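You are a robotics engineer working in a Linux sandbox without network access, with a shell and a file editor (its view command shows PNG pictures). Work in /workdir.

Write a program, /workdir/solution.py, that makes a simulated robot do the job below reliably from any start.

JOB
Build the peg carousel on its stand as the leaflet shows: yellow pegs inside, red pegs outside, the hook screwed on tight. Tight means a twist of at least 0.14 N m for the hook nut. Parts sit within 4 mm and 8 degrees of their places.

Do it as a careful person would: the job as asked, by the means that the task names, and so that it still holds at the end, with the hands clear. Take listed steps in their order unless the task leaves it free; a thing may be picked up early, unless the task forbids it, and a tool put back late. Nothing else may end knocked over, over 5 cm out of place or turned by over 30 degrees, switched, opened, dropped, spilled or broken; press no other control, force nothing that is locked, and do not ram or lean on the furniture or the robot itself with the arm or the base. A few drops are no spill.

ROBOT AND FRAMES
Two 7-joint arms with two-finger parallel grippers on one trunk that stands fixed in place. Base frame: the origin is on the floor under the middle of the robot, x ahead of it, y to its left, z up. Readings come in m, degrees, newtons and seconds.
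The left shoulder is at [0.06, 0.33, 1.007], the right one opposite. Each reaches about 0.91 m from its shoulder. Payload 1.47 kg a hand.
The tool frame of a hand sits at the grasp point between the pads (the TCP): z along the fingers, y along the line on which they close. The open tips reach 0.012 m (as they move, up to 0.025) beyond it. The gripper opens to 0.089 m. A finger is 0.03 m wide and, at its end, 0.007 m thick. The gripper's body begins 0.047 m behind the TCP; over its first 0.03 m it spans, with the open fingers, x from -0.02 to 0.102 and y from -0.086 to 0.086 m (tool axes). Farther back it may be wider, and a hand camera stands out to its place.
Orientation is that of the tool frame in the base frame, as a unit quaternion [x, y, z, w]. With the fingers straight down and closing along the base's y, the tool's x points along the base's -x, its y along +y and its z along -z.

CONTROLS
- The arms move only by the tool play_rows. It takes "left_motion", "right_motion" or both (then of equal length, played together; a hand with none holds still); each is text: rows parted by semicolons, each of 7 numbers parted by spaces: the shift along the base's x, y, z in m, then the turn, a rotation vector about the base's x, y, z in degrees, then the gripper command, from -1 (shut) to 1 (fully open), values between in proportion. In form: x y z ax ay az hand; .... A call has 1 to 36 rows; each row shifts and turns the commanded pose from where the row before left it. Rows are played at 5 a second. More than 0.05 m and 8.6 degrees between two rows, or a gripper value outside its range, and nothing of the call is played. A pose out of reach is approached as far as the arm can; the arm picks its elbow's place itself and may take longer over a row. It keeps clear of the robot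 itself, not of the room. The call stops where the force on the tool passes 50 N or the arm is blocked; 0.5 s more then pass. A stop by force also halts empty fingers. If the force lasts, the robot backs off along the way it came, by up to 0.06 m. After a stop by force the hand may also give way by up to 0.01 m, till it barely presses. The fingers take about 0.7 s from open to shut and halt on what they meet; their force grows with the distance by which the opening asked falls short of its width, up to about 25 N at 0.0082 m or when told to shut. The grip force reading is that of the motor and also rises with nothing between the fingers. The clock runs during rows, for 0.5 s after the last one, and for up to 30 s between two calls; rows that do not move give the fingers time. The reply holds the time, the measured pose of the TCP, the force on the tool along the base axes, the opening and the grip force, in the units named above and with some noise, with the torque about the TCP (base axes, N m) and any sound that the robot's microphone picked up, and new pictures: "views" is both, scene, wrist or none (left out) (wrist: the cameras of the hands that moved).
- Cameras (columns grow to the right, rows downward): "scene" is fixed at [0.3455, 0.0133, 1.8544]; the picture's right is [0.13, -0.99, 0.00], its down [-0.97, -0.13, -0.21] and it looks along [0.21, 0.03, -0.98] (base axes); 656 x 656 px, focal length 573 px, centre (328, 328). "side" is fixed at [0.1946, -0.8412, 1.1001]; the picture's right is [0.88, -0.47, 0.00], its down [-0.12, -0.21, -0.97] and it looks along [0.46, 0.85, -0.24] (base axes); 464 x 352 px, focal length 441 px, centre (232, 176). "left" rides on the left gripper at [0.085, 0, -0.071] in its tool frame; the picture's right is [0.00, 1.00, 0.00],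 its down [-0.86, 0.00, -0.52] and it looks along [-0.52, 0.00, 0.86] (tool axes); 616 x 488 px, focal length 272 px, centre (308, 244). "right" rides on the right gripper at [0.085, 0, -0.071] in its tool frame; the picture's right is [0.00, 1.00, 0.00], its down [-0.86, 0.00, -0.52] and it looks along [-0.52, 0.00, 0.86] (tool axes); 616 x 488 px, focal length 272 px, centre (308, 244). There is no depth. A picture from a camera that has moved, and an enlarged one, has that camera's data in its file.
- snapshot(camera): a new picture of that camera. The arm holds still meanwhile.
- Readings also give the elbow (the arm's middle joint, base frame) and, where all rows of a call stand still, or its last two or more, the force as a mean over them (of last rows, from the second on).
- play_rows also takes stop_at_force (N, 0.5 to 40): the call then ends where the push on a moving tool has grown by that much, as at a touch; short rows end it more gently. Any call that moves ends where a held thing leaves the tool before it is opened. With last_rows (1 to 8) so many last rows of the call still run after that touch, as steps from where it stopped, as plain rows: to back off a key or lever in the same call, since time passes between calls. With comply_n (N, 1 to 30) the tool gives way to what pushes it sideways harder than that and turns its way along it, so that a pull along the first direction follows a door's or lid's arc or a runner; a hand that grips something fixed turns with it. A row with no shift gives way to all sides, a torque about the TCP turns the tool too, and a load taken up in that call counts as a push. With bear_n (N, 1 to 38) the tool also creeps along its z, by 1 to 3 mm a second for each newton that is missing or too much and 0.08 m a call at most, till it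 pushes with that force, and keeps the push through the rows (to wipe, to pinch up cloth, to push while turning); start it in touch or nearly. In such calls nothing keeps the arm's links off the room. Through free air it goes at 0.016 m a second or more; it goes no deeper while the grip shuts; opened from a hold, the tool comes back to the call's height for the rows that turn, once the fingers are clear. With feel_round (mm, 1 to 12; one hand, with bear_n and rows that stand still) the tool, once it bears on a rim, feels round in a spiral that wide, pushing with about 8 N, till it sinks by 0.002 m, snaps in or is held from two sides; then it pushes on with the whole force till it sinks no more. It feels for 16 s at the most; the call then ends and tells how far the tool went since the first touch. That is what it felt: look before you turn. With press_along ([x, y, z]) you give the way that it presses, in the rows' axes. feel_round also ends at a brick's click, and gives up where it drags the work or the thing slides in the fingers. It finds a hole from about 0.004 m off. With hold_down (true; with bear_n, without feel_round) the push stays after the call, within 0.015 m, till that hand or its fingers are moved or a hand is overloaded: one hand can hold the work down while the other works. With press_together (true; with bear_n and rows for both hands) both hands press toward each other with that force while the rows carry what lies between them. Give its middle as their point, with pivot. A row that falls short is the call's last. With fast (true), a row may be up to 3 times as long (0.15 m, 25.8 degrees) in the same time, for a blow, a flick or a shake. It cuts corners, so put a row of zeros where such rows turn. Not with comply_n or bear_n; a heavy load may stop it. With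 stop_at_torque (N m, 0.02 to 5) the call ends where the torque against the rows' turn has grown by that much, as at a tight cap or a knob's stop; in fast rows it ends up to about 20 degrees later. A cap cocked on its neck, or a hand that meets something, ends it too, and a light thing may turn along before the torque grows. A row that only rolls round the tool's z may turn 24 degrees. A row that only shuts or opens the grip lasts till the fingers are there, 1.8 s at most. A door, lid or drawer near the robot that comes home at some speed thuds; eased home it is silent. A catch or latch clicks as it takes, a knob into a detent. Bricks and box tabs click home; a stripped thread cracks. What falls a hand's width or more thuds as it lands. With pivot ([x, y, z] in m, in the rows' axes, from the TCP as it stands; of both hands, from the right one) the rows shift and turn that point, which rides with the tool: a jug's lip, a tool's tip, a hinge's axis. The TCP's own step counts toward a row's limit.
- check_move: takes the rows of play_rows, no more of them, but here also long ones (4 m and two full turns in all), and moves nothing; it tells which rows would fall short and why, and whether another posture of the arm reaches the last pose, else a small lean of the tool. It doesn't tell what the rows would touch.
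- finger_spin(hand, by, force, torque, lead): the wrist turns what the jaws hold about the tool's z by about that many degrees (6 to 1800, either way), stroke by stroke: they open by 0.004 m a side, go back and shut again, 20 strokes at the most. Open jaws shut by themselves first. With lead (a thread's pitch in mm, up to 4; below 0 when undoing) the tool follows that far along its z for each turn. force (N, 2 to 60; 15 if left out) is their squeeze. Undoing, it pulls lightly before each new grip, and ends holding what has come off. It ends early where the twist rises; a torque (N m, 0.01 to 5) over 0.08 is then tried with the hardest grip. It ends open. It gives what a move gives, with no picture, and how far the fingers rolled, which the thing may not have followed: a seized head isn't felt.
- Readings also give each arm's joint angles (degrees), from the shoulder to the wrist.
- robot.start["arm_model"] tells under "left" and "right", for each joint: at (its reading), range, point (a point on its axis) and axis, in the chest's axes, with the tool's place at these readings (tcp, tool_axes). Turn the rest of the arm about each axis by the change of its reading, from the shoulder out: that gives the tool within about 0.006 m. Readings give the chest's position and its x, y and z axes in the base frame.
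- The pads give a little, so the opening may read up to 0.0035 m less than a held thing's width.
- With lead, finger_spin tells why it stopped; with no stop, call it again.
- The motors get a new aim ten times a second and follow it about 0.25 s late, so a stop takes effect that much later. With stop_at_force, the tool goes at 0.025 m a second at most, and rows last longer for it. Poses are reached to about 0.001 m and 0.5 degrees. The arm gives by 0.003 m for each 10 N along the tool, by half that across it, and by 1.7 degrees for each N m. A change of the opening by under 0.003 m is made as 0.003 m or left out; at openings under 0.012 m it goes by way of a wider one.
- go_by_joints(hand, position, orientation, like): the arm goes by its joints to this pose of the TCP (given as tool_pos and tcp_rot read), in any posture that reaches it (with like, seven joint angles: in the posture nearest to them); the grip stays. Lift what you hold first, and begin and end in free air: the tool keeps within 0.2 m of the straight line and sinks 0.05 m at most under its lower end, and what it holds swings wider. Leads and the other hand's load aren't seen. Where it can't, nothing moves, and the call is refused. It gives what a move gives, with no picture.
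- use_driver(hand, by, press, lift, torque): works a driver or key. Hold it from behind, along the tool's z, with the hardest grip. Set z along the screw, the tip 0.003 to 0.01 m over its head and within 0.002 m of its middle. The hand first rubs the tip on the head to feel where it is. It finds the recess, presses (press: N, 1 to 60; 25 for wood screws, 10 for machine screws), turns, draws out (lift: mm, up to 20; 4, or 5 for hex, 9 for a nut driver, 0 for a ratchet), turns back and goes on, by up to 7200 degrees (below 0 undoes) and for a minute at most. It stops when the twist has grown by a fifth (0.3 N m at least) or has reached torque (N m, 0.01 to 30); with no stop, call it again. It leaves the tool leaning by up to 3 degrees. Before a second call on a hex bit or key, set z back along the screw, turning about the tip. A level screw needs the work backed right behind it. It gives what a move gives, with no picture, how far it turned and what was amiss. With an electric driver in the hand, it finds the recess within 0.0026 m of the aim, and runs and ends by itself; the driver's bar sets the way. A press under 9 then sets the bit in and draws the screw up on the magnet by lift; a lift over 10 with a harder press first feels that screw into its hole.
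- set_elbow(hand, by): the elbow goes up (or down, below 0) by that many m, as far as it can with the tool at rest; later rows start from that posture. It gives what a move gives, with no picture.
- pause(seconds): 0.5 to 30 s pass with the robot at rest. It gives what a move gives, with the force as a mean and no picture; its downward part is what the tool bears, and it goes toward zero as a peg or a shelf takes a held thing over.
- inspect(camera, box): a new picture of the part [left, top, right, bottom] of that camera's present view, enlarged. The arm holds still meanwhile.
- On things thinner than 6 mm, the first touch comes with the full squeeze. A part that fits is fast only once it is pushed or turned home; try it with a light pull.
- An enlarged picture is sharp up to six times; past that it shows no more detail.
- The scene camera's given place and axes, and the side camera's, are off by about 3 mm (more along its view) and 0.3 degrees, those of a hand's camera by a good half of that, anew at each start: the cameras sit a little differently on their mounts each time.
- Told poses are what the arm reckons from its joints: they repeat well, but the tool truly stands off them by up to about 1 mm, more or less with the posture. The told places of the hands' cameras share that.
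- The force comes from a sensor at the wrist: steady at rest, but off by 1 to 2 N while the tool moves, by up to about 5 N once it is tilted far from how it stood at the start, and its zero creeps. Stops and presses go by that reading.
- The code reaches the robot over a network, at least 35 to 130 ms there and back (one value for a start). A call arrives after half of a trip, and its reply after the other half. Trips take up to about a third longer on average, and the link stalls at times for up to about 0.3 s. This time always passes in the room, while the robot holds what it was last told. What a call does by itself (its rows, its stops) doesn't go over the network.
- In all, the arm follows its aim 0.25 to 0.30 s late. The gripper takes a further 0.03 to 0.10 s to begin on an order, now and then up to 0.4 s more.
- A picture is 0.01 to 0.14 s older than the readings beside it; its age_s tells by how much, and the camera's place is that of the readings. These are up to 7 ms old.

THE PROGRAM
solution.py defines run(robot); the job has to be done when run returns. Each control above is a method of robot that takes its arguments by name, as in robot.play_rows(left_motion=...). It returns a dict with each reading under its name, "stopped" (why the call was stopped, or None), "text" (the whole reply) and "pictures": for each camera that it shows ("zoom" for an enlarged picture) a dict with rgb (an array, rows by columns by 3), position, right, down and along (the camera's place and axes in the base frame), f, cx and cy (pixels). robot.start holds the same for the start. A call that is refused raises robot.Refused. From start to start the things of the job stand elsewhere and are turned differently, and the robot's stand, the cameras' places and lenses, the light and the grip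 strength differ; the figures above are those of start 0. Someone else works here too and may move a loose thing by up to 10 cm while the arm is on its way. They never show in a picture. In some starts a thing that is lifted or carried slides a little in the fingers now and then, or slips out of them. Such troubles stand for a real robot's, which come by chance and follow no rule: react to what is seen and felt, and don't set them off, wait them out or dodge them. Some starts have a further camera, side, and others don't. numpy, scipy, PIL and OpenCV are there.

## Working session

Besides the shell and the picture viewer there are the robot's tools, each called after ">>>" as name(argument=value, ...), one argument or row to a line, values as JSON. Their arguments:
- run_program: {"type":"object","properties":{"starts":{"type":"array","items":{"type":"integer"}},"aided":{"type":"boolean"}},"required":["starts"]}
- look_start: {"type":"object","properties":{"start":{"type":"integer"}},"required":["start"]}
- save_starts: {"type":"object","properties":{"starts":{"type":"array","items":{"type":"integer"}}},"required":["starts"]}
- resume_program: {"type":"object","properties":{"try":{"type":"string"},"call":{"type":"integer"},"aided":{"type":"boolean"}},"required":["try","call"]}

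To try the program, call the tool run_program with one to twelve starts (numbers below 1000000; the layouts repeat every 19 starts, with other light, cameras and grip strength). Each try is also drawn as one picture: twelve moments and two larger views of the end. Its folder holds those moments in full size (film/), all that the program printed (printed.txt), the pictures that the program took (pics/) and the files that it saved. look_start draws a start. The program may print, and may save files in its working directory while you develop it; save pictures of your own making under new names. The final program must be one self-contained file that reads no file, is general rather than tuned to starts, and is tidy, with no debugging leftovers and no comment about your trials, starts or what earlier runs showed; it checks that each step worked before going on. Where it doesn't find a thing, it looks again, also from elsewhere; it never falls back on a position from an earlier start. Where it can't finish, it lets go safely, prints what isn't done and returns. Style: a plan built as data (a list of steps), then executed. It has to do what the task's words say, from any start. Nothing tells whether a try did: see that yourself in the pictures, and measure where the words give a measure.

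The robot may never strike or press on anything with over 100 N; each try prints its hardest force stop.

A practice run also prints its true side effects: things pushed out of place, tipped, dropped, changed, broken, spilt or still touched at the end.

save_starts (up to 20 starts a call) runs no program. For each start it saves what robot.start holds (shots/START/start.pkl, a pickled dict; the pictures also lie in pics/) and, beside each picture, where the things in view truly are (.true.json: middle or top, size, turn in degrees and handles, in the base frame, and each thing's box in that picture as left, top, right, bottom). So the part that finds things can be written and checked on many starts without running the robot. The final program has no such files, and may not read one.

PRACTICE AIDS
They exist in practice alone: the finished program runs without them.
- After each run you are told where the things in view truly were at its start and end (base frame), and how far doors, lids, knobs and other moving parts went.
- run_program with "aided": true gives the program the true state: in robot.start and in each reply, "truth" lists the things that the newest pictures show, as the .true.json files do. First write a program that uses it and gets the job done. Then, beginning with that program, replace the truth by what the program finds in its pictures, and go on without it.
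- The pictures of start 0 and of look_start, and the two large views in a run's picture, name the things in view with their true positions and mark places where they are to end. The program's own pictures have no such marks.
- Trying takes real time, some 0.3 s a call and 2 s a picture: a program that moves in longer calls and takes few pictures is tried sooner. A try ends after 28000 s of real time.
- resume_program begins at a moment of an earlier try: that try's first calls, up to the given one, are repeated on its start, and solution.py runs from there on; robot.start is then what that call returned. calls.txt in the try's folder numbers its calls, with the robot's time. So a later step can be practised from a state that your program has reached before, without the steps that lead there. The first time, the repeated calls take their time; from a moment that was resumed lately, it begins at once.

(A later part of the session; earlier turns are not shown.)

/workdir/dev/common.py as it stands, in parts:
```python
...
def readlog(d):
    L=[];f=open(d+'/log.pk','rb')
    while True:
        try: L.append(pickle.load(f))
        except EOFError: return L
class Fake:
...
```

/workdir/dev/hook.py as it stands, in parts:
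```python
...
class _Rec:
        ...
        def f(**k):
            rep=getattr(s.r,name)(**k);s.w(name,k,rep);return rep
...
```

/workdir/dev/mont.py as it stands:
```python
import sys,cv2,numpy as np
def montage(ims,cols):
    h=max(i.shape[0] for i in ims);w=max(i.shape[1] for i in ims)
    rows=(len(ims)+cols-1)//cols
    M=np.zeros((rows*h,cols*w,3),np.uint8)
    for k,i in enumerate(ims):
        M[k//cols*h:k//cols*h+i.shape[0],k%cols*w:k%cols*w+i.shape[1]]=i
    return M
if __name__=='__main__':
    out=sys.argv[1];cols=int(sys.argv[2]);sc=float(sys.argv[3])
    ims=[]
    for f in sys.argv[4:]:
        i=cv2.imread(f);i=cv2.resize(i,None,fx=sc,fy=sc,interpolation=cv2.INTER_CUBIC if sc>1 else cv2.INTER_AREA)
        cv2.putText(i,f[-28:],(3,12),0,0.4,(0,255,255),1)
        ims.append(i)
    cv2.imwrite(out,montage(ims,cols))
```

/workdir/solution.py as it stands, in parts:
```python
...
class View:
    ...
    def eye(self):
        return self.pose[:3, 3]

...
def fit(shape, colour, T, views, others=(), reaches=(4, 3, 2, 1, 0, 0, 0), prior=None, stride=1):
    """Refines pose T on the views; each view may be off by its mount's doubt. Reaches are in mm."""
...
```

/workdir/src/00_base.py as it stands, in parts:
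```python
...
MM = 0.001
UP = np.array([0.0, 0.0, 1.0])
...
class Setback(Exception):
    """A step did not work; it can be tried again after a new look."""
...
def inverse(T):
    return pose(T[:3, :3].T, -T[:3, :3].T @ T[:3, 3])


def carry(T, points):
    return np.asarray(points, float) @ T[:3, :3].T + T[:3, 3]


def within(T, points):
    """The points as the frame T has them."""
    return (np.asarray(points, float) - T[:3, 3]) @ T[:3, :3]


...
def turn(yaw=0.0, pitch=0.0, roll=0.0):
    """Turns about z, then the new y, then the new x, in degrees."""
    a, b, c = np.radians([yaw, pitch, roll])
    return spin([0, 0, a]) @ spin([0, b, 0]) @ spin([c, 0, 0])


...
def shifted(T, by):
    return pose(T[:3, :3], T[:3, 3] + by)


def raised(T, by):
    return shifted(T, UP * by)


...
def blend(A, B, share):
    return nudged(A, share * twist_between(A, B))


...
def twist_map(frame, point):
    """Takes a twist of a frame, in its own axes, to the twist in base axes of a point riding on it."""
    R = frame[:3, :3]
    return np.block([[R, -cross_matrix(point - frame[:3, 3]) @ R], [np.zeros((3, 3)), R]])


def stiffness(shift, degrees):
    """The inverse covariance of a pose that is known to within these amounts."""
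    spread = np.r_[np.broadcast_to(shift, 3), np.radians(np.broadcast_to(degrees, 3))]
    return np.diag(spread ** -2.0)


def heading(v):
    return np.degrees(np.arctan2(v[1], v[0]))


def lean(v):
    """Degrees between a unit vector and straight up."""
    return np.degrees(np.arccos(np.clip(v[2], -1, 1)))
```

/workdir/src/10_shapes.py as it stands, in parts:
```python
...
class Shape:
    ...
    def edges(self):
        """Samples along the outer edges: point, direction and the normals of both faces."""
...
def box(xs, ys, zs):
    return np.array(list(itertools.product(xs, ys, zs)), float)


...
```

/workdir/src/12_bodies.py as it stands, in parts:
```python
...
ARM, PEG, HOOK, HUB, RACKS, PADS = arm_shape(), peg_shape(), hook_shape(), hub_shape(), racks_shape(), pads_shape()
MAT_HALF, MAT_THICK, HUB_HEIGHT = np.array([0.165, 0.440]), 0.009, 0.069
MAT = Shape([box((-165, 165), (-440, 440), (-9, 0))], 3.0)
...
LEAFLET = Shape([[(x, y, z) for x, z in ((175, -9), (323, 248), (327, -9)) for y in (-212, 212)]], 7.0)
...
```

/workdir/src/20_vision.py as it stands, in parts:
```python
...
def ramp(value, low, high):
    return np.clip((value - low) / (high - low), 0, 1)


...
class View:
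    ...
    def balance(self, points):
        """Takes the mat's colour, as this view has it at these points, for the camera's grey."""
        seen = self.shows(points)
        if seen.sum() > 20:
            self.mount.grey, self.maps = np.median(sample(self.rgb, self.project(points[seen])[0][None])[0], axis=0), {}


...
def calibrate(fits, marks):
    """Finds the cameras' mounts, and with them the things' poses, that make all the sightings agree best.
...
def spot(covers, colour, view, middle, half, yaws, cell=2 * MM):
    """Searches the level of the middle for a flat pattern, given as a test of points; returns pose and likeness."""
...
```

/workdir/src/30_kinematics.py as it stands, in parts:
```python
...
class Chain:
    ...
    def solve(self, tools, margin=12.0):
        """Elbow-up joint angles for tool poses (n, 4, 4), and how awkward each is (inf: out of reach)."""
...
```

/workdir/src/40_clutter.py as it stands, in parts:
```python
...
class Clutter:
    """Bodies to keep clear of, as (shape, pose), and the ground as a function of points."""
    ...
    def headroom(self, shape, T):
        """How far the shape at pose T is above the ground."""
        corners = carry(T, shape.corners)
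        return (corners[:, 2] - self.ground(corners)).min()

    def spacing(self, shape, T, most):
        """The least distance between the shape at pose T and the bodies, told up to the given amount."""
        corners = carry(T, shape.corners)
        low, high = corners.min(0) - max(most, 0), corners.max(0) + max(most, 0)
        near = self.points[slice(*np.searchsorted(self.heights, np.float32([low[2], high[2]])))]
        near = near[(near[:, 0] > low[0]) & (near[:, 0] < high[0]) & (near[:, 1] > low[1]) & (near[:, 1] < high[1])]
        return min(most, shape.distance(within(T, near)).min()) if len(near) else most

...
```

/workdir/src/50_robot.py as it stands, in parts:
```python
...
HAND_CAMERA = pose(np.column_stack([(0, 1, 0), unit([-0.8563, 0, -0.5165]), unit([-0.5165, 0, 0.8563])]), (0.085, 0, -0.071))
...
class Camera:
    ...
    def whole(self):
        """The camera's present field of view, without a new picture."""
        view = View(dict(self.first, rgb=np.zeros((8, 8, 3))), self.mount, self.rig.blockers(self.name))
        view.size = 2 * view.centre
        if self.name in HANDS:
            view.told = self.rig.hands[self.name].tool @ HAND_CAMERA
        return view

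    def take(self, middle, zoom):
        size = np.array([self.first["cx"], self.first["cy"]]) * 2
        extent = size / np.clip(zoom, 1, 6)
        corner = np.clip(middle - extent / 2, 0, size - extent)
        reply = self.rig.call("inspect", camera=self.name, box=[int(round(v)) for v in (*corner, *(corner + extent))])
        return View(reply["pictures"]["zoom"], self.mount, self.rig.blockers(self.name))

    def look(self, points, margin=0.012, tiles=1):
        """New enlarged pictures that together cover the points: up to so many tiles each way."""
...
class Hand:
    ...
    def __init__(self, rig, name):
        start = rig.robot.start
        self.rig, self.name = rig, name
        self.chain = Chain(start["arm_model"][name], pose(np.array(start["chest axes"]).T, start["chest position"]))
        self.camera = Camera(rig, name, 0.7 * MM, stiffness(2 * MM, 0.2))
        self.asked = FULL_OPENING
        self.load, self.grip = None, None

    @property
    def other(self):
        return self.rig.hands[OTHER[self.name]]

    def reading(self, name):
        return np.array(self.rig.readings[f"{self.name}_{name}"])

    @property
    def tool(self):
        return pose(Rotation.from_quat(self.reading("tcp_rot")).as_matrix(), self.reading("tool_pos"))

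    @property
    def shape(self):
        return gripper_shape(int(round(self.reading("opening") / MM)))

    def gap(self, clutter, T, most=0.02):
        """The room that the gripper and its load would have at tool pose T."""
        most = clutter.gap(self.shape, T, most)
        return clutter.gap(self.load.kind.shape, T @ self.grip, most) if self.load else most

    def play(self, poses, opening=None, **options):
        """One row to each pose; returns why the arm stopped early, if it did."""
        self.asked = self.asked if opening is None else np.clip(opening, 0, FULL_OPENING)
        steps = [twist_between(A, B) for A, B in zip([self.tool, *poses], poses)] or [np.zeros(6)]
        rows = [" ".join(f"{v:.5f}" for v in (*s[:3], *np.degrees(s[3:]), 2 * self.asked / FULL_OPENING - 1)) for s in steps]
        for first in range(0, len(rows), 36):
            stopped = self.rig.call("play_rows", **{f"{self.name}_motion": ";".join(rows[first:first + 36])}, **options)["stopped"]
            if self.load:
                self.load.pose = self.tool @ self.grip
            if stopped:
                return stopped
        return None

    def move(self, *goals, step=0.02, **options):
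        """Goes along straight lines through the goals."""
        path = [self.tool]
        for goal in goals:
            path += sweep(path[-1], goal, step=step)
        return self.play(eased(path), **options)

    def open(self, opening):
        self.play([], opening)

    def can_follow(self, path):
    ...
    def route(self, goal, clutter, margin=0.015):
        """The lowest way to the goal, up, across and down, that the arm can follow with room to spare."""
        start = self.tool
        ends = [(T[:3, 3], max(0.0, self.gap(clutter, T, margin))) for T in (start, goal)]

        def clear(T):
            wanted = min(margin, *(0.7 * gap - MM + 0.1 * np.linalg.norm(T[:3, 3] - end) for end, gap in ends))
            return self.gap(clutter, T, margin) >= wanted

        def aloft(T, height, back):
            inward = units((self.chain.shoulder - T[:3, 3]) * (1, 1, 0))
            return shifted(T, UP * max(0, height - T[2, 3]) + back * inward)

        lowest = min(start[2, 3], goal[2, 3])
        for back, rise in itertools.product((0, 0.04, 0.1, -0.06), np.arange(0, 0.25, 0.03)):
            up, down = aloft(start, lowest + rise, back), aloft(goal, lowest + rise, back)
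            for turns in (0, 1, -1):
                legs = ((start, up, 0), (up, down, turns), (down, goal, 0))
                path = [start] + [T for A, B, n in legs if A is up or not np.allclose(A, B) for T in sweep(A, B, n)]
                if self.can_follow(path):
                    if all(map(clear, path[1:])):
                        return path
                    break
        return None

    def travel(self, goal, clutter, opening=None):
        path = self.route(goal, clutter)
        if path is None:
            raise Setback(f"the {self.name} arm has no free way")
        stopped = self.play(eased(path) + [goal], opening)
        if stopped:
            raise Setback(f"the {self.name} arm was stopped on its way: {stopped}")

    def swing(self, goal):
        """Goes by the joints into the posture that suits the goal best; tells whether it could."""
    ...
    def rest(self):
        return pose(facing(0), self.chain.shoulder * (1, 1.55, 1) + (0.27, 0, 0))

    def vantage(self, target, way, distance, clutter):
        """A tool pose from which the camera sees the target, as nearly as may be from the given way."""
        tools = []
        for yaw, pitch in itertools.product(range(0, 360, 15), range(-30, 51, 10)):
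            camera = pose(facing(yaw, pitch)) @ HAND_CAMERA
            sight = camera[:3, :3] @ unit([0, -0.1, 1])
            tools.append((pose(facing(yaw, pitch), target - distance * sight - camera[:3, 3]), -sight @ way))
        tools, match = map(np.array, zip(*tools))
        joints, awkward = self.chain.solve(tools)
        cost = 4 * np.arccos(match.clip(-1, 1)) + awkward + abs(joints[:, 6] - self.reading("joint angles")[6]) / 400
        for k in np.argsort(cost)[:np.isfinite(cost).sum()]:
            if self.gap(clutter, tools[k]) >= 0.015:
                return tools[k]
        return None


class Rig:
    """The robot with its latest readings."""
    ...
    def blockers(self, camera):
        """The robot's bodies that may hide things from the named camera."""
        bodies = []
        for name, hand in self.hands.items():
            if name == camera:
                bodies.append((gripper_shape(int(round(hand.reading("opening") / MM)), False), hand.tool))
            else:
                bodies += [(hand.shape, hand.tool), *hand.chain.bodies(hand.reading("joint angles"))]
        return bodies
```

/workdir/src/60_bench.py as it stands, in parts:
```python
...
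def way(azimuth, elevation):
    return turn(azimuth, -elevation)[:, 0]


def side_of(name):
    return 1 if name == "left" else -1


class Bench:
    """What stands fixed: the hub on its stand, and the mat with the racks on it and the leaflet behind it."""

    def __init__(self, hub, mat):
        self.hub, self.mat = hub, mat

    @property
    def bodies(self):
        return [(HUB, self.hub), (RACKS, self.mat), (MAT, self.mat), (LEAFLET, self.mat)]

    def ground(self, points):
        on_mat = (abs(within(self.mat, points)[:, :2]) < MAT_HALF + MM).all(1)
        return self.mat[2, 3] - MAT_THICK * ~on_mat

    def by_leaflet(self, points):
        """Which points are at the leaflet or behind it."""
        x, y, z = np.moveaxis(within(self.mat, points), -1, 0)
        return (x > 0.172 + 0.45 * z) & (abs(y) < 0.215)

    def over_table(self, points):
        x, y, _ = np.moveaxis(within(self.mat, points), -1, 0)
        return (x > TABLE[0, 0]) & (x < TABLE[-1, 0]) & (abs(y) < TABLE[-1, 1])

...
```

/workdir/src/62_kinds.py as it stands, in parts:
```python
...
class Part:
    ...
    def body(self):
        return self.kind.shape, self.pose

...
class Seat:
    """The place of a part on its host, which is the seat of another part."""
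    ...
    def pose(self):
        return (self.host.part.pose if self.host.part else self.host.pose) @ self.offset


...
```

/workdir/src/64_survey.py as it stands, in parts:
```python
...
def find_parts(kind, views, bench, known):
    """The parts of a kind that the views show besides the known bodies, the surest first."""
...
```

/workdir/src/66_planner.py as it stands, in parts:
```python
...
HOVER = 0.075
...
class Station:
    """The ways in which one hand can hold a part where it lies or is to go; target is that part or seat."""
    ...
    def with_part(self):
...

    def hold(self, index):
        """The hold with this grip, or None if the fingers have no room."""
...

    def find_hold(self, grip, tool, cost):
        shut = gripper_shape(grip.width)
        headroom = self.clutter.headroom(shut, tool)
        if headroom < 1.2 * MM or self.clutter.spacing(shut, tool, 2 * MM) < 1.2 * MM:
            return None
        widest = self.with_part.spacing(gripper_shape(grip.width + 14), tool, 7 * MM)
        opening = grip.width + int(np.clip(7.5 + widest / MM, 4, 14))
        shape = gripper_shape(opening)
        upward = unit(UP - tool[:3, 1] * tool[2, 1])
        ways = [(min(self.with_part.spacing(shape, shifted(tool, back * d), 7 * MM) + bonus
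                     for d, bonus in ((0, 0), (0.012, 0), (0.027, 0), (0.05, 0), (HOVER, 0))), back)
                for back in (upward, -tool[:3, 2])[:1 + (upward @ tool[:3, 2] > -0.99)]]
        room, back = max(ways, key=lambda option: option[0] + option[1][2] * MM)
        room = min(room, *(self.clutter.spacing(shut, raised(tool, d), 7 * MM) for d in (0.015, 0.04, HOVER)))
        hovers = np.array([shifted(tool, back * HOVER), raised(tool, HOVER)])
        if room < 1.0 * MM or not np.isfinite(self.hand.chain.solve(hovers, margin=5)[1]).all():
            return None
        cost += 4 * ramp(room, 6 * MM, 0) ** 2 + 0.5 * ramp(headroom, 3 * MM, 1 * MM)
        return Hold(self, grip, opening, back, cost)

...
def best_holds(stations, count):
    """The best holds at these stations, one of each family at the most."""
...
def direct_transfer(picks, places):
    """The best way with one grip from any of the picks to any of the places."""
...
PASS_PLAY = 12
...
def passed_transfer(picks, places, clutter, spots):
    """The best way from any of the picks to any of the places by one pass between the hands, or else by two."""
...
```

```bash
cd /workdir && python - <<'EOF'
p='src/50_robot.py';s=open(p).read()
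old=s[s.index('    def gap(self, clutter, T, most=0.02):'):s.index('    def play(')]
new='''    @property
    def bodies(self):
        return [(self.shape, self.tool), *self.chain.bodies(self.reading("joint angles"))]

    def room(self, clutter, T, most=0.02):
        """The headroom and the spacing that the gripper and its load would have at tool pose T."""
        bodies = [(self.shape, T)] + ([(self.load.kind.shape, T @ self.grip)] if self.load else [])
        return np.min([(min(most, clutter.headroom(*body)), clutter.spacing(*body, most)) for body in bodies], axis=0)

'''
s=s.replace(old,new)
old=s[s.index('        ends = [(T[:3, 3], max('):s.index('        def aloft(')]
new='''        ends = [(T[:3, 3], self.room(clutter, T, margin)) for T in (start, goal)]

        def clear(T):
            wanted = [np.minimum(room, 0.7 * room) - MM + 0.1 * np.linalg.norm(T[:3, 3] - end) for end, room in ends]
            return (self.room(clutter, T, margin) >= np.minimum(margin, np.minimum(*wanted))).all()

'''
s=s.replace(old,new)
s=s.replace('if self.gap(clutter, tools[k]) >= 0.015:','if self.room(clutter, tools[k]).min() >= 0.015:')
s=s.replace('''                bodies += [(hand.shape, hand.tool), *hand.chain.bodies(hand.reading("joint angles"))]''','''                bodies += hand.bodies''')
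s=s.replace('''    def open(self, opening):
        self.play([], opening)
''','''    @property
    def holds(self):
        """Whether the fingers, told to shut, stand on something."""
        return self.asked == 0 and self.reading("opening") > 2.5 * MM

    def seize(self, part, width):
        """Shuts the fingers on a part that is so many mm wide there."""
        self.play([], 0.0)
        found = self.reading("opening") / MM
        if not max(width - 4.5, 2.5) < found < width + 2:
            self.play([], (max(width, found) + 8) * MM)
            raise Setback(f"the {part.kind.name} measured {found:.0f} mm in the fingers instead of {width}")
        self.load, self.grip = part, inverse(self.tool) @ part.pose

    def release(self, opening):
        self.load = None
        self.play([], opening * MM)
''')
s=s.replace('''            if self.load:
                self.load.pose = self.tool @ self.grip
''','''            if self.load:
                self.load.pose = self.tool @ self.grip
                if not self.holds:
                    lost, self.load = self.load, None
                    raise Setback(f"the {lost.kind.name} slipped out of the fingers")
''')
open(p,'w').write(s)
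p='src/66_planner.py';s=open(p).read()
s=s.replace('''        ways = [(min(self.with_part.spacing(shape, shifted(tool, back * d), 7 * MM) + bonus
                     for d, bonus in ((0, 0), (0.012, 0), (0.027, 0), (0.05, 0), (HOVER, 0))), back)
''','''        ways = [(min(self.with_part.spacing(shape, shifted(tool, back * d), 7 * MM) for d in (0, 0.012, 0.027, 0.05, HOVER)), back)
''')
open(p,'w').write(s)
p='src/60_bench.py';s=open(p).read()
s=s.replace('''    def __init__(self, hub, mat):
        self.hub, self.mat = hub, mat

    @property
    def bodies(self):
        return [(HUB, self.hub), (RACKS, self.mat), (MAT, self.mat), (LEAFLET, self.mat)]
''','''    def __init__(self, hub, mat):
        self.hub, self.mat = hub, mat
        self.bodies = [(HUB, hub), (RACKS, mat), (MAT, mat), (LEAFLET, mat)]

    def grid(self, xs, ys, zs=(0,)):
        """Points given in mm from the middle of the mat's top."""
        return carry(self.mat, box(xs, ys, zs) * MM)
''')
open(p,'w').write(s)
EOF
cat > src/70_site.py <<'EOF'


# ---------------------------------------------------------------- what is where

SURE = 0.6
LOOSE_LAYER = 0.065


class Site:
    """The robot at the bench, with what it knows of the loose parts and of the carousel so far."""

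    def __init__(self, robot):
        self.rig = Rig(robot)
        self.hands = list(self.rig.hands.values())
        self.bench, self.loose, self.missed, self.surveys = None, [], [], 0
        self.hub = Seat(HUBS, None, np.eye(4))
        arms = [Seat(ARMS, self.hub, pose(turn(a), turn(a)[:, 0] * 0.022)) for a in range(0, 360, 60)]
        self.groups = {"every other slot": arms[::2], "the slots between": arms[1::2],
                       "the stud": [Seat(HOOKS, self.hub, pose(None, (0, 0, 0.012)))],
                       "the inner holes": [Seat(YELLOW_PEGS, arm, pose(None, (0.054, 0, 0.012))) for arm in arms],
                       "the outer holes": [Seat(RED_PEGS, arm, pose(None, (0.100, 0, 0.012))) for arm in arms]}
        self.seats = [seat for group in self.groups.values() for seat in group]

    @property
    def parts(self):
        return self.loose + [seat.part for seat in self.seats if seat.part]

    def others(self, *parts):
        """All known bodies but these parts."""
        left_out = [part.kind.shape for part in parts if part.kind is HUBS]
        return [body for body in self.bench.bodies if body[0] not in left_out] + [p.body for p in self.parts if p not in parts]

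    def clutter(self, *without):
        return Clutter(self.others(*without), self.bench.ground)

    def airspace(self, hand):
        """What a travelling hand keeps clear of: also the other hand and any part that is not where it was."""
        load = [hand.other.load.body] if hand.other.load else []
        return Clutter(self.others() + hand.other.bodies + load, lambda points: self.bench.ground(points) + LOOSE_LAYER)

    def go(self, hand, goal, opening=None):
        """Travels to the goal; where no straight way suits the arm, by way of its rest."""
        if hand.route(goal, self.airspace(hand)) is None:
            self.retire(hand)
            above = raised(goal, max(0, self.bench.mat[2, 3] + 0.27 - goal[2, 3]))
            if hand.route(goal, self.airspace(hand)) is None and np.isfinite(hand.chain.solve(above[None], 3)[1][0]):
                hand.swing(above)
        hand.travel(goal, self.airspace(hand), opening)

    def retire(self, hand):
        """Takes a hand to its rest, where it hides nothing and is in nobody's way."""
        if np.linalg.norm(hand.tool[:3, 3] - hand.rest[:3, 3]) < 0.01:
            return
        if self.bench and hand.route(hand.rest, self.airspace(hand)):
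            hand.travel(hand.rest, self.airspace(hand))
        elif self.bench:
            hand.move(raised(hand.tool, max(0.0, self.bench.mat[2, 3] + 0.27 - hand.tool[2, 3])))
        if abs(hand.reading("joint angles") - hand.chain.solve(hand.rest[None])[0][0]).max() > 25 and not hand.swing(hand.rest):
            hand.move(pose(hand.tool[:3, :3], blend(hand.tool, hand.rest, 0.5)[:3, 3]))
            hand.swing(hand.rest)

    def watch(self, hand, target, azimuth, elevation, distance):
        """Brings the hand's camera to look at the target; tells whether it could."""
        self.retire(hand.other)
        goal = hand.vantage(target, way(side_of(hand.name) * azimuth, elevation), distance, self.airspace(hand))
        if goal is not None:
            self.go(hand, goal)
        return goal is not None

    def find_bench(self):
        """Finds the hub and the mat, and on them and on the finger pads how the cameras sit."""
        for hand in self.hands:
            self.retire(hand)
        for camera in (self.rig.scene, self.rig.scene, *(hand.camera for hand in self.hands)):
            view = camera.take(camera.whole().centre, 1)
            hub, likeness = spot((hub_face, (0.045, 0.045)), "light", view, (0.62, 0, 0.82), (0.25, 0.35), range(0, 60, 6))
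            if likeness > 0.55:
                break
        else:
            raise Setback("the hub is not in sight")
        bare = (lambda p: (MAT.distance(p - UP * MM) < 0) & (RACKS.distance(p + UP * MM) > 0), (0.19, 0.47))
        mat = spot(bare, "mat", view, hub[:3, 3] - UP * HUB_HEIGHT, (0.1, 0.1), np.arange(-6, 7, 1.5))[0]
        self.bench = Bench(hub, mat)
        wide, close = [view], self.rig.scene.look(carry(hub, HUB.corners))
        for hand, (azimuth, elevation, distance) in itertools.product(self.hands, ((170, 62, 0.33), (110, 55, 0.19))):
            if self.watch(hand, hub[:3, 3], azimuth, elevation, distance):
                wide.append(hand.camera.take(hand.camera.whole().centre, 1))
                close += hand.camera.look(carry(hub, HUB.corners), 0.004)
        for view in wide[::-1]:
            view.balance(self.bench.grid(range(-150, 151, 20), range(-420, 421, 20)))
        level = stiffness(0.03, (0.03, 0.03, 10))
        for reaches, doubt in (((10, 7, 5, 3, 2, 1, 0, 0), 5 * MM), ((2, 1, 0, 0), None)):
            marks = [pad_mark(view) for view in wide if view.mount is not self.rig.scene.mount]
            hub_fit = fit(HUB, "light", hub, close, reaches=reaches, prior=level, doubt=doubt)
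            mat = pose(mat[:3, :3], (*mat[:2, 3], hub_fit.pose[2, 3] - HUB_HEIGHT))
            mat_fit = fit(MAT, "mat", mat, wide, reaches=reaches, prior=level, stride=2, doubt=doubt)
            calibrate([hub_fit, mat_fit], marks)
            hub, mat = hub_fit.pose, mat_fit.pose
        if hub_fit.score < SURE:
            raise Setback("the hub does not look as it should")
        self.bench = Bench(pose(turn(heading(hub[:, 0])), hub[:3, 3]),
                           pose(turn(heading(mat[:, 0])), (*mat[:2, 3], hub[2, 3] - HUB_HEIGHT)))
        self.hub.part = Part(HUBS, self.bench.hub)

    def refit(self, part, views, reaches=(2, 1, 0, 0), **options):
        """Measures a known part anew; tells whether the views bear it out."""
        found = fit(part.kind.shape, part.kind.colour, part.pose, views, self.others(part), reaches, **options)
        part.score = found.score
        if found.score > 0.4:
            part.pose = found.pose
        return found.score > 0.4

    def lacking(self, kind):
        return kind.count - sum(part.kind is kind for part in self.parts)

    def look_around(self, point):
        """Pictures of the table about a point, from three sides."""
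        hand = self.rig.hands["left" if point[1] > 0 else "right"]
        ring = carry(pose(None, point), box(range(-240, 241, 30), range(-270, 271, 30), (0, 60)) * MM)
        ring = ring[self.bench.over_table(ring) & ~self.bench.by_leaflet(ring)]
        views = []
        for azimuth, elevation in ((100, 50), (175, 62), (-100, 50)):
            if self.watch(hand, point, azimuth + 25 * ((self.surveys + 1) % 3 - 1), elevation, 0.36):
                views += hand.camera.look(ring, tiles=2)
        return views

    def survey(self):
        """Checks the known loose parts from above, and looks around until all the others are found."""
        for hand in self.hands:
            self.retire(hand)
        above = self.rig.scene.look(self.bench.grid(range(-207, 231, 40), range(-510, 511, 40), (-9, 60)), tiles=3)
        steady = stiffness(0.5 * MM, 0.5)
        for part in list(self.loose):
            seen = fit(part.kind.shape, part.kind.colour, part.pose, above, self.others(part), (2, 1, 0, 0), steady)
            if seen.expected > 15 and seen.score < 0.45:
                self.lose(part)
        halves, ends = list(self.bench.grid([0], (270, -270))), list(self.bench.grid((-90, 90), (100, -100)))
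        missed = [np.r_[point[:2].clip(halves[1][:2] - 0.13, halves[0][:2] + 0.13), halves[0][2]] for point in self.missed]
        views = list(above)
        for points in (missed[:2], halves, None, ends[:2], ends[2:]):
            doubtful = [part for part in self.loose if part.score < SURE]
            if not doubtful and not any(map(self.lacking, KINDS)):
                break
            points = [part.middle for part in doubtful[:2]] if points is None else points
            views += [view for point in points for view in self.look_around(point)]
            if points:
                self.search(views)
        self.missed, self.surveys = [], self.surveys + 1

    def search(self, views):
        self.loose = [part for part in self.loose if part.score >= SURE]
        found = []
        for kind in filter(self.lacking, KINDS):
            found += find_parts(kind, views, self.bench, self.others())[:self.lacking(kind)]
            self.loose += [part for part in found if part.kind is kind]
        for part in found:
            self.refit(part, views)

    def lose(self, part):
        """Forgets where a part is, but not where to look for it first."""
        self.missed.append(part.middle)
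        self.loose = [other for other in self.loose if other is not part]


def pad_mark(view):
    """Where the open finger pads are, and where a hand camera's view has them."""
    tool, blockers, view.blockers = view.told @ inverse(HAND_CAMERA), view.blockers, ()
    seen = fit(PADS, "black", tool, [view], reaches=(4, 3, 2, 1, 0, 0), prior=stiffness(0.005, 0.05), doubt=1e-5)
    view.blockers = blockers
    return view, tool[:3, 3], seen.pose[:3, 3]
EOF
cat > src/80_job.py <<'EOF'


# ---------------------------------------------------------------- handling the parts

class Job(Site):
    """Picks, passes and sets in the parts."""

    def pick_stations(self, parts, clutter=None):
        stations = []
        for part in parts:
            around = clutter or self.clutter(part)
            if all(around.spacing(part.kind.shape, raised(part.pose, d), MM) > -1.5 * MM for d in (0.012, 0.025, 0.045)):
                stations += [Station(hand, part, part.pose, around) for hand in self.hands]
        return stations

    def seat_stations(self, seat):
        clutter = self.clutter()
        return [Station(hand, seat, raised(seat.pose @ twin, seat.kind.slack), clutter)
                for hand in self.hands for twin in seat.kind.twins]

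    def parking_stations(self, part, hands):
        """Stations on bare stretches of the mat, for the part turned about the vertical only."""
        future = [(seat.kind.shape, seat.pose) for seat in self.seats if not seat.part]
        taken = np.vstack([carry(T, shape.cloud)[:, :2] for shape, T in self.others(part) + future if shape is not MAT])
        spots = self.bench.grid(range(-120, 101, 20), range(-400, 401, 20))
        spots = spots[np.linalg.norm(spots[:, :2] - self.bench.hub[:2, 3], axis=1) > 0.175 + part.kind.shape.radius / 2]
        extent = np.linalg.norm((part.corners - part.middle)[:, :2], axis=1).max()
        free = np.minimum(cKDTree(taken).query(spots[:, :2])[0] - extent, 0.035)
        cost = 60 * (0.035 - free) + 2 * np.linalg.norm(spots - part.middle, axis=1) + 3 * ramp(spots[:, 0], 0.6, 0.9)
        clutter, stations = self.clutter(part), []
        for k in np.argsort(cost)[:12:3]:
            for hand, yaw in itertools.product(hands, range(0, 360, 45)):
                R = turn(yaw) @ part.pose[:3, :3]
                at = pose(R, spots[k] - R @ part.kind.shape.middle)
                at = raised(at, spots[k, 2] + MM - carry(at, part.kind.shape.corners)[:, 2].min())
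                if clutter.spacing(part.kind.shape, at, 4 * MM) >= 4 * MM:
                    stations.append(Station(hand, part, at, clutter, cost[k]))
        return stations

    def plan(self, seats):
        """The best transfer of a loose part into one of these seats; hard seats get the first choice."""
        picks = self.pick_stations([part for part in self.loose if part.kind is seats[0].kind])
        places = [self.seat_stations(seat) for seat in seats]
        direct = [transfer for stations in places if picks and (transfer := direct_transfer(picks, stations))]
        best = max((t for t in direct if t.cost < 7), key=lambda t: t.cost, default=None)
        if best or not picks:
            return best
        spots = self.bench.grid([-90], (-110, 0, 110), (170, 220))
        passed = passed_transfer(picks, sum(places, []), self.airspace_ground(self.clutter()), spots)
        return min(direct + [passed] * bool(passed), key=lambda t: t.cost, default=None)

    def airspace_ground(self, clutter):
        return Clutter(clutter.bodies, lambda points: self.bench.ground(points) + LOOSE_LAYER)

    def close_in(self, hand, part, grip, back, prior):
        """From the hover: measures the part, goes down on it and shuts the fingers."""
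        before = part.pose
        if not self.refit(part, hand.camera.look(part.corners, 0.006), (4, 3, 2, 1, 0, 0, 0), prior=prior, doubt=0.1 * MM):
            raise Setback(f"the {part.kind.name} is not where it was")
        if part.score < 0.5 or np.linalg.norm(part.middle - carry(before, part.kind.shape.middle)) > 0.008:
            raise Setback(f"the {part.kind.name} does not lie as it did")
        tool = part.pose @ inverse(grip.pose)
        hand.move(shifted(tool, back * 0.05), shifted(tool, back * 0.016), step=0.012)
        hand.play([shifted(tool, back * d) for d in (0.011, 0.006, 0.002, 0)], stop_at_force=7)
        if np.linalg.norm(hand.tool[:3, 3] - tool[:3, 3]) > 3 * MM:
            raise Setback(f"the fingers were stopped short of the {part.kind.name}")
        hand.seize(part, grip.width)

    def pick(self, hold):
        hand, part = hold.hand, hold.station.target
        self.retire(hand.other)
        self.go(hand, shifted(part.pose @ inverse(hold.grip.pose), hold.back * HOVER), hold.opening * MM)
        try:
            self.close_in(hand, part, hold.grip, hold.back, stiffness((2 * MM, 2 * MM, 0.8 * MM), (1, 1, 3)))
        except Setback:
            self.lose(part)
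            raise
        self.loose.remove(part)
        hand.move(raised(hand.tool, HOVER), step=0.012)
        return hand

    def measure_load(self, hand, views):
        """Finds how the part now sits between the pads; returns how far its corners have moved."""
        part, before = hand.load, hand.load.corners
        slope = np.linalg.inv(twist_map(hand.tool @ pose(None, UP * 0.018), part.pose[:3, 3]))
        found = []
        for shift, degrees, reaches in ((3 * MM, 5, (3, 2, 1, 0, 0, 0)), (10 * MM, 25, (10, 8, 6, 5, 4, 3, 2, 1, 0, 0, 0))):
            prior = slope.T @ stiffness((shift, 0.4 * MM, shift), (0.8, degrees, 0.8)) @ slope
            found.append(fit(part.kind.shape, part.kind.colour, part.pose, views, self.others(), reaches, prior, doubt=0.1 * MM))
            if found[-1].score > 0.75:
                break
        best = max(found, key=lambda f: f.score)
        part.score = best.score
        if best.score < 0.45:
            raise Setback(f"the {part.kind.name} cannot be made out in the fingers")
        part.pose, hand.grip = best.pose, inverse(hand.tool) @ best.pose
        return np.linalg.norm(part.corners - before, axis=1).max()

    def hand_over(self, giver, step):
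        taker, part = step.taker, giver.load
        self.go(giver, step.pose @ inverse(giver.grip))
        if self.measure_load(giver, giver.camera.look(part.corners)) > 4 * MM:
            giver.move(step.pose @ inverse(giver.grip))
        tool = part.pose @ inverse(step.grip.pose)
        self.go(taker, tool @ pose(None, -UP * HOVER), (step.grip.width + PASS_PLAY) * MM)
        self.close_in(taker, part, step.grip, -tool[:3, 2], stiffness(1.2 * MM, 1))
        giver.release(round(giver.reading("opening") / MM) + PASS_PLAY)
        giver.move(giver.tool @ pose(None, -UP * HOVER), step=0.012)
        self.retire(giver)
        return taker

    def let_go(self, hand, hold):
        hand.release(hold.opening)
        hand.move(shifted(hand.tool, hold.back * HOVER), step=0.012)

    def line_up(self, hand, seat, twin, height):
        """Holds the part so high over its seat, as the hand's camera has both."""
        part, host = hand.load, seat.host.part
        loose = stiffness(1.0 * MM, (0.5, 1, 2) if host.kind is ARMS else (0.2, 0.2, 0.5))
        for _ in range(3):
            views = hand.camera.look(np.vstack([part.corners, carry(host.pose, host.kind.shape.edges[0])]), 0.005)
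            self.measure_load(hand, views)
            seen = fit(host.kind.shape, host.kind.colour, host.pose, views, self.others(host) + [part.body],
                       (3, 2, 1, 0, 0, 0), loose, doubt=0.1 * MM)
            if seen.score < 0.45:
                raise Setback(f"the {host.kind.name} is not where it was")
            goal, before = raised(seen.pose @ seat.offset @ twin, height), part.corners
            if hand.room(self.clutter(host), raised(goal, -height) @ inverse(hand.grip))[1] < -MM:
                raise Setback(f"the {part.kind.name} has turned too far in the fingers")
            hand.move(goal @ inverse(hand.grip))
            if np.linalg.norm(part.corners - before, axis=1).max() < 5 * MM:
                return raised(goal, -height)
        raise Setback(f"the {part.kind.name} does not stay put in the fingers")

    def lower(self, hand, goal, force):
        """Lowers the held part to a pose or until it touches; returns the height that is left."""
        height = (hand.load.pose - goal)[2, 3]
        steps = np.linspace(height, -0.5 * MM, 2 + int(height / 0.005))[1:]
        hand.play([raised(goal, z) @ inverse(hand.grip) for z in steps], stop_at_force=force)
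        return (hand.load.pose - goal)[2, 3]

    def set_in(self, hand, hold):
        seat, part = hold.station.target, hand.load
        twin = inverse(seat.pose) @ raised(hold.station.pose, -seat.kind.slack)
        height = seat.kind.entry + 0.007
        self.go(hand, raised(seat.pose @ twin, height + 0.002) @ inverse(hand.grip))
        for _ in range(3):
            goal = self.line_up(hand, seat, twin, height)
            if self.lower(hand, goal, 6) < seat.kind.slack + 1.5 * MM:
                break
            hand.move(raised(goal, height) @ inverse(hand.grip))
        else:
            raise Setback(f"the {part.kind.name} does not go into its place")
        part.pose, seat.part = goal, part
        self.let_go(hand, hold)
        self.check(seat, hand.camera.look(part.corners))

    def check(self, seat, views):
        part = seat.part
        if not self.refit(part, views, (4, 3, 2, 1, 0, 0, 0), prior=stiffness(1 * MM, 2), doubt=0.5 * MM):
            seat.part = None
            self.lose(part)
            raise Setback(f"the {part.kind.name} is not in its place")

    def set_down(self, hand, hold):
        part = hand.load
        self.go(hand, raised(hold.station.pose, 0.03) @ inverse(hand.grip))
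        self.measure_load(hand, hand.camera.look(part.corners))
        self.lower(hand, raised(hold.station.pose, -MM), 3)
        self.let_go(hand, hold)
        self.loose.append(part)
        if not self.refit(part, hand.camera.look(part.corners), (4, 3, 2, 1, 0, 0, 0), prior=stiffness(2 * MM, 3)):
            self.lose(part)

    def park(self, part):
        """Moves a loose part out of the way; tells whether there was a way to."""
        picks = self.pick_stations([part])
        transfer = picks and direct_transfer(picks, self.parking_stations(part, self.hands))
        if transfer:
            self.set_down(self.pick(transfer.pick), transfer.place)
        return bool(transfer)

    def shadowed(self, part):
        """Whether the finished carousel would keep the hands from the part."""
        if np.linalg.norm((part.middle - self.bench.hub[:3, 3])[:2]) > 0.25:
            return False
        finished = self.bench.clutter([(seat.kind.shape, seat.pose) for seat in self.seats])
        with_it, without = (best_holds(self.pick_stations([part], clutter), 1) for clutter in (finished, self.bench.clutter()))
        return bool(without) and (not with_it or with_it[0].cost > without[0].cost + 1.0)

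    def make_room(self):
        waiting = [part for part in self.loose if self.shadowed(part)]
        for part in waiting * 2:
            if self.shadowed(part):
                self.park(part)

    def fill(self, group):
        while seats := [seat for seat in self.groups[group] if not seat.part]:
            transfer = self.plan(seats)
            if not transfer:
                raise Setback(f"no {seats[0].kind.name} can be brought to {group}")
            hand = self.pick(transfer.pick)
            for step in transfer.passes:
                hand = self.hand_over(hand, step)
            self.set_in(hand, transfer.place)
EOF
cat > dev/t_plan.py <<'EOF'
exec(open('/workdir/dev/common.py').read())
KK={k.name:k for k in KINDS}
def show(h): return '%s %s ax%s f%d p%d op%d lean%.0f c%.1f'%(h.hand.name[0],np.round(h.grip.family[0]).astype(int).tolist(),np.argmax(np.abs(h.grip.family[1])),h.grip.family[2],h.grip.family[3],h.opening-h.grip.width,lean(-(h.station.pose@inverse(h.grip.pose))[:3,2]),h.cost)
def job_of(d):
    H,M,P=pickle.load(open(d+'/parts.pk','rb'))
    j=Job(Fake(readlog(d)[0][3]));j.bench=Bench(H,M);j.hub.part=Part(HUBS,H);j.loose=[Part(KK[n],T) for n,T in P];return j
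def dry(j):
    t=time.time()
    for p in [p for p in j.loose if j.shadowed(p)]:
        picks=j.pick_stations([p]);tr=picks and direct_transfer(picks,j.parking_stations(p,j.hands))
        print('park',p.kind.name,((p.middle-j.bench.hub[:3,3])*1e3).round(),tr and (show(tr.pick),show(tr.place),within(j.bench.mat,tr.place.station.pose[:3,3]).round(3)),'%.1fs'%(time.time()-t));t=time.time()
        if tr: p.pose=tr.place.station.pose
    for g,S in j.groups.items():
        while seats:=[s for s in S if not s.part]:
            tr=j.plan(seats)
            if not tr: print('NO PLAN',g,len(seats));break
            p=tr.pick.station.target;s=tr.place.station.target
            print(p.kind.name[:3],'%4.0f'%heading((s.pose-j.bench.hub)[:3,3]),show(tr.pick),'|',show(tr.place),['%.1f'%q.cost for q in tr.passes],'%.1fs'%(time.time()-t));t=time.time()
            j.loose.remove(p);s.part=p;p.pose=s.pose
if __name__=='__main__':
  for d in sys.argv[1:]: print(d);dry(job_of(d))
EOF
python dev/t_plan.py runs/007_start0 runs/008_start7
```

```text
runs/007_start0
park arm [-53. 118. -63.] ('l [12, 0, 6] ax1 f-1 p15 op14 lean4 c0.0', 'l [12, 0, 6] ax1 f-1 p15 op14 lean4 c1.5', array([-0.093,  0.383,  0.022])) 3.0s
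arm   30 l [12, 0, 6] ax1 f-1 p15 op14 lean4 c0.5 | l [12, 0, 6] ax1 f-1 p15 op10 lean15 c2.1 [] 1.0s
arm  150 r [12, 0, 6] ax1 f-1 p0 op14 lean14 c0.7 | r [12, 0, 6] ax1 f-1 p0 op12 lean0 c0.7 [] 0.4s
arm  -90 l [12, 0, 6] ax1 f1 p345 op14 lean15 c1.2 | l [12, 0, 6] ax1 f1 p345 op10 lean15 c2.2 [] 0.6s
arm  -30 l [54, 0, 6] ax1 f1 p330 op14 lean19 c0.6 | l [54, 0, 6] ax1 f1 p330 op14 lean30 c4.5 [] 0.6s
arm   90 l [54, 0, 6] ax1 f-1 p0 op13 lean0 c0.7 | l [54, 0, 6] ax1 f-1 p0 op14 lean0 c2.8 [] 0.3s
arm -150 l [12, 0, 6] ax1 f-1 p45 op14 lean34 c1.3 | r [54, 0, 6] ax1 f-1 p330 op14 lean30 c4.3 ['3.0'] 1.0s
NO PLAN the stud 1
yel  -30 r [0, 0, 6] ax1 f1 p15 op14 lean15 c1.0 | r [0, 0, 6] ax1 f1 p15 op12 lean15 c1.5 [] 9.2s
yel   30 r [0, 0, 6] ax1 f1 p15 op14 lean15 c1.0 | r [0, 0, 6] ax1 f1 p15 op12 lean15 c1.5 [] 0.9s
yel   90 r [0, 0, 6] ax1 f-1 p345 op14 lean15 c0.5 | r [0, 0, 6] ax1 f-1 p345 op12 lean15 c1.1 [] 0.6s
yel  150 r [0, 0, 6] ax1 f-1 p0 op14 lean0 c0.4 | r [0, 0, 6] ax1 f-1 p0 op12 lean0 c0.5 [] 0.4s
yel -150 r [0, 0, 6] ax1 f-1 p345 op12 lean15 c0.6 | r [0, 0, 6] ax1 f-1 p345 op12 lean15 c1.0 [] 0.4s
yel  -90 r [0, 0, 6] ax1 f-1 p0 op7 lean0 c1.6 | r [0, 0, 6] ax1 f-1 p0 op12 lean0 c0.5 [] 0.2s
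red   30 r [0, 0, 6] ax1 f1 p30 op14 lean30 c1.4 | r [0, 0, 6] ax1 f1 p30 op12 lean30 c2.2 [] 1.4s
red  -30 r [0, 0, 6] ax1 f-1 p330 op14 lean30 c1.4 | r [0, 0, 6] ax1 f-1 p330 op12 lean30 c1.9 [] 1.0s
red   90 r [0, 0, 6] ax1 f-1 p330 op14 lean30 c1.9 | r [0, 0, 6] ax1 f-1 p330 op12 lean30 c1.9 [] 1.0s
red  150 r [0, 0, 6] ax1 f-1 p0 op14 lean0 c0.4 | r [0, 0, 6] ax1 f-1 p0 op12 lean0 c0.5 [] 0.3s
red -150 r [0, 0, 6] ax1 f1 p0 op14 lean0 c0.4 | r [0, 0, 6] ax1 f1 p0 op12 lean0 c0.5 [] 0.2s
red  -90 l [0, 0, -36] ax1 f-1 p165 op14 lean18 c0.5 | r [0, 0, 6] ax1 f1 p345 op12 lean15 c0.7 ['3.5'] 2.5s
runs/008_start7
park yellow peg [ 82. -24. -37.] ('l [0, 0, 6] ax1 f-1 p345 op14 lean15 c0.3', 'l [0, 0, 6] ax1 f-1 p345 op14 lean15 c1.0', array([-0.12 ,  0.22 ,  0.051])) 1.8s
park yellow peg [  24. -140.  -38.] ('l [0, 0, 6] ax1 f1 p345 op14 lean15 c0.3', 'l [0, 0, 6] ax1 f1 p345 op14 lean15 c1.1', array([-0.12 , -0.14 ,  0.051])) 0.9s
park hook [ 49. 136. -43.] ('l [0, 0, 56] ax1 f1 p90 op14 lean5 c0.0', 'l [0, 0, 56] ax1 f1 p90 op13 lean5 c2.5', array([-0.119,  0.258,  0.029])) 1.3s
arm   30 l [12, 0, 6] ax1 f1 p0 op14 lean11 c0.1 | l [12, 0, 6] ax1 f1 p0 op12 lean0 c0.7 [] 0.4s
arm  150 l [12, 0, 6] ax1 f1 p0 op14 lean11 c0.3 | l [12, 0, 6] ax1 f1 p0 op12 lean0 c0.7 [] 0.3s
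arm  -90 l [12, 0, 6] ax1 f1 p15 op11 lean26 c1.6 | l [12, 0, 6] ax1 f1 p15 op11 lean15 c1.2 [] 0.4s
arm  -30 l [54, 0, 6] ax1 f-1 p0 op13 lean0 c0.7 | l [54, 0, 6] ax1 f-1 p0 op14 lean0 c2.8 [] 0.5s
arm   90 l [54, 0, 6] ax1 f-1 p0 op13 lean0 c0.7 | l [54, 0, 6] ax1 f-1 p0 op14 lean0 c2.8 [] 0.3s
NO PLAN the slots between 1
hoo    0 r [15, -15, 6] ax2 f-1 p135 op11 lean44 c2.3 | l [0, 0, 56] ax1 f1 p0 op14 lean0 c0.0 ['3.9'] 1.7s
yel  -30 l [0, 0, 6] ax1 f1 p0 op14 lean0 c0.4 | l [0, 0, 6] ax1 f1 p0 op12 lean0 c0.7 [] 0.7s
yel   30 l [0, 0, 6] ax1 f-1 p0 op14 lean0 c0.6 | l [0, 0, 6] ax1 f-1 p0 op12 lean0 c0.5 [] 0.5s
yel   90 r [0, 0, 6] ax1 f-1 p330 op14 lean30 c1.5 | r [0, 0, 6] ax1 f-1 p330 op12 lean30 c1.7 [] 0.8s
yel  150 r [0, 0, 6] ax1 f1 p0 op14 lean0 c0.4 | r [0, 0, 6] ax1 f1 p0 op12 lean0 c0.5 [] 0.3s
yel  -90 r [0, 0, 6] ax1 f1 p0 op14 lean0 c0.4 | r [0, 0, 6] ax1 f1 p0 op12 lean0 c0.5 [] 0.2s
yel -150 r [0, 0, -42] ax0 f-1 p90 op9 lean4 c2.5 | l [0, 0, 6] ax1 f1 p15 op14 lean15 c0.3 ['3.0'] 0.8s
red   30 l [0, 0, 6] ax1 f1 p15 op14 lean15 c0.5 | l [0, 0, 6] ax1 f1 p15 op12 lean15 c0.7 [] 0.6s
red  150 r [0, 0, 6] ax1 f-1 p345 op14 lean15 c0.5 | r [0, 0, 6] ax1 f-1 p345 op12 lean15 c0.7 [] 0.5s
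red -150 r [0, 0, 6] ax1 f1 p60 op14 lean19 c0.8 | r [0, 0, 6] ax1 f1 p60 op14 lean60 c4.3 [] 0.7s
red  -90 r [0, 0, 6] ax0 f-1 p0 op11 lean58 c5.9 | r [0, 0, 6] ax0 f-1 p0 op13 lean0 c1.6 [] 1.8s
NO PLAN the outer holes 2
```

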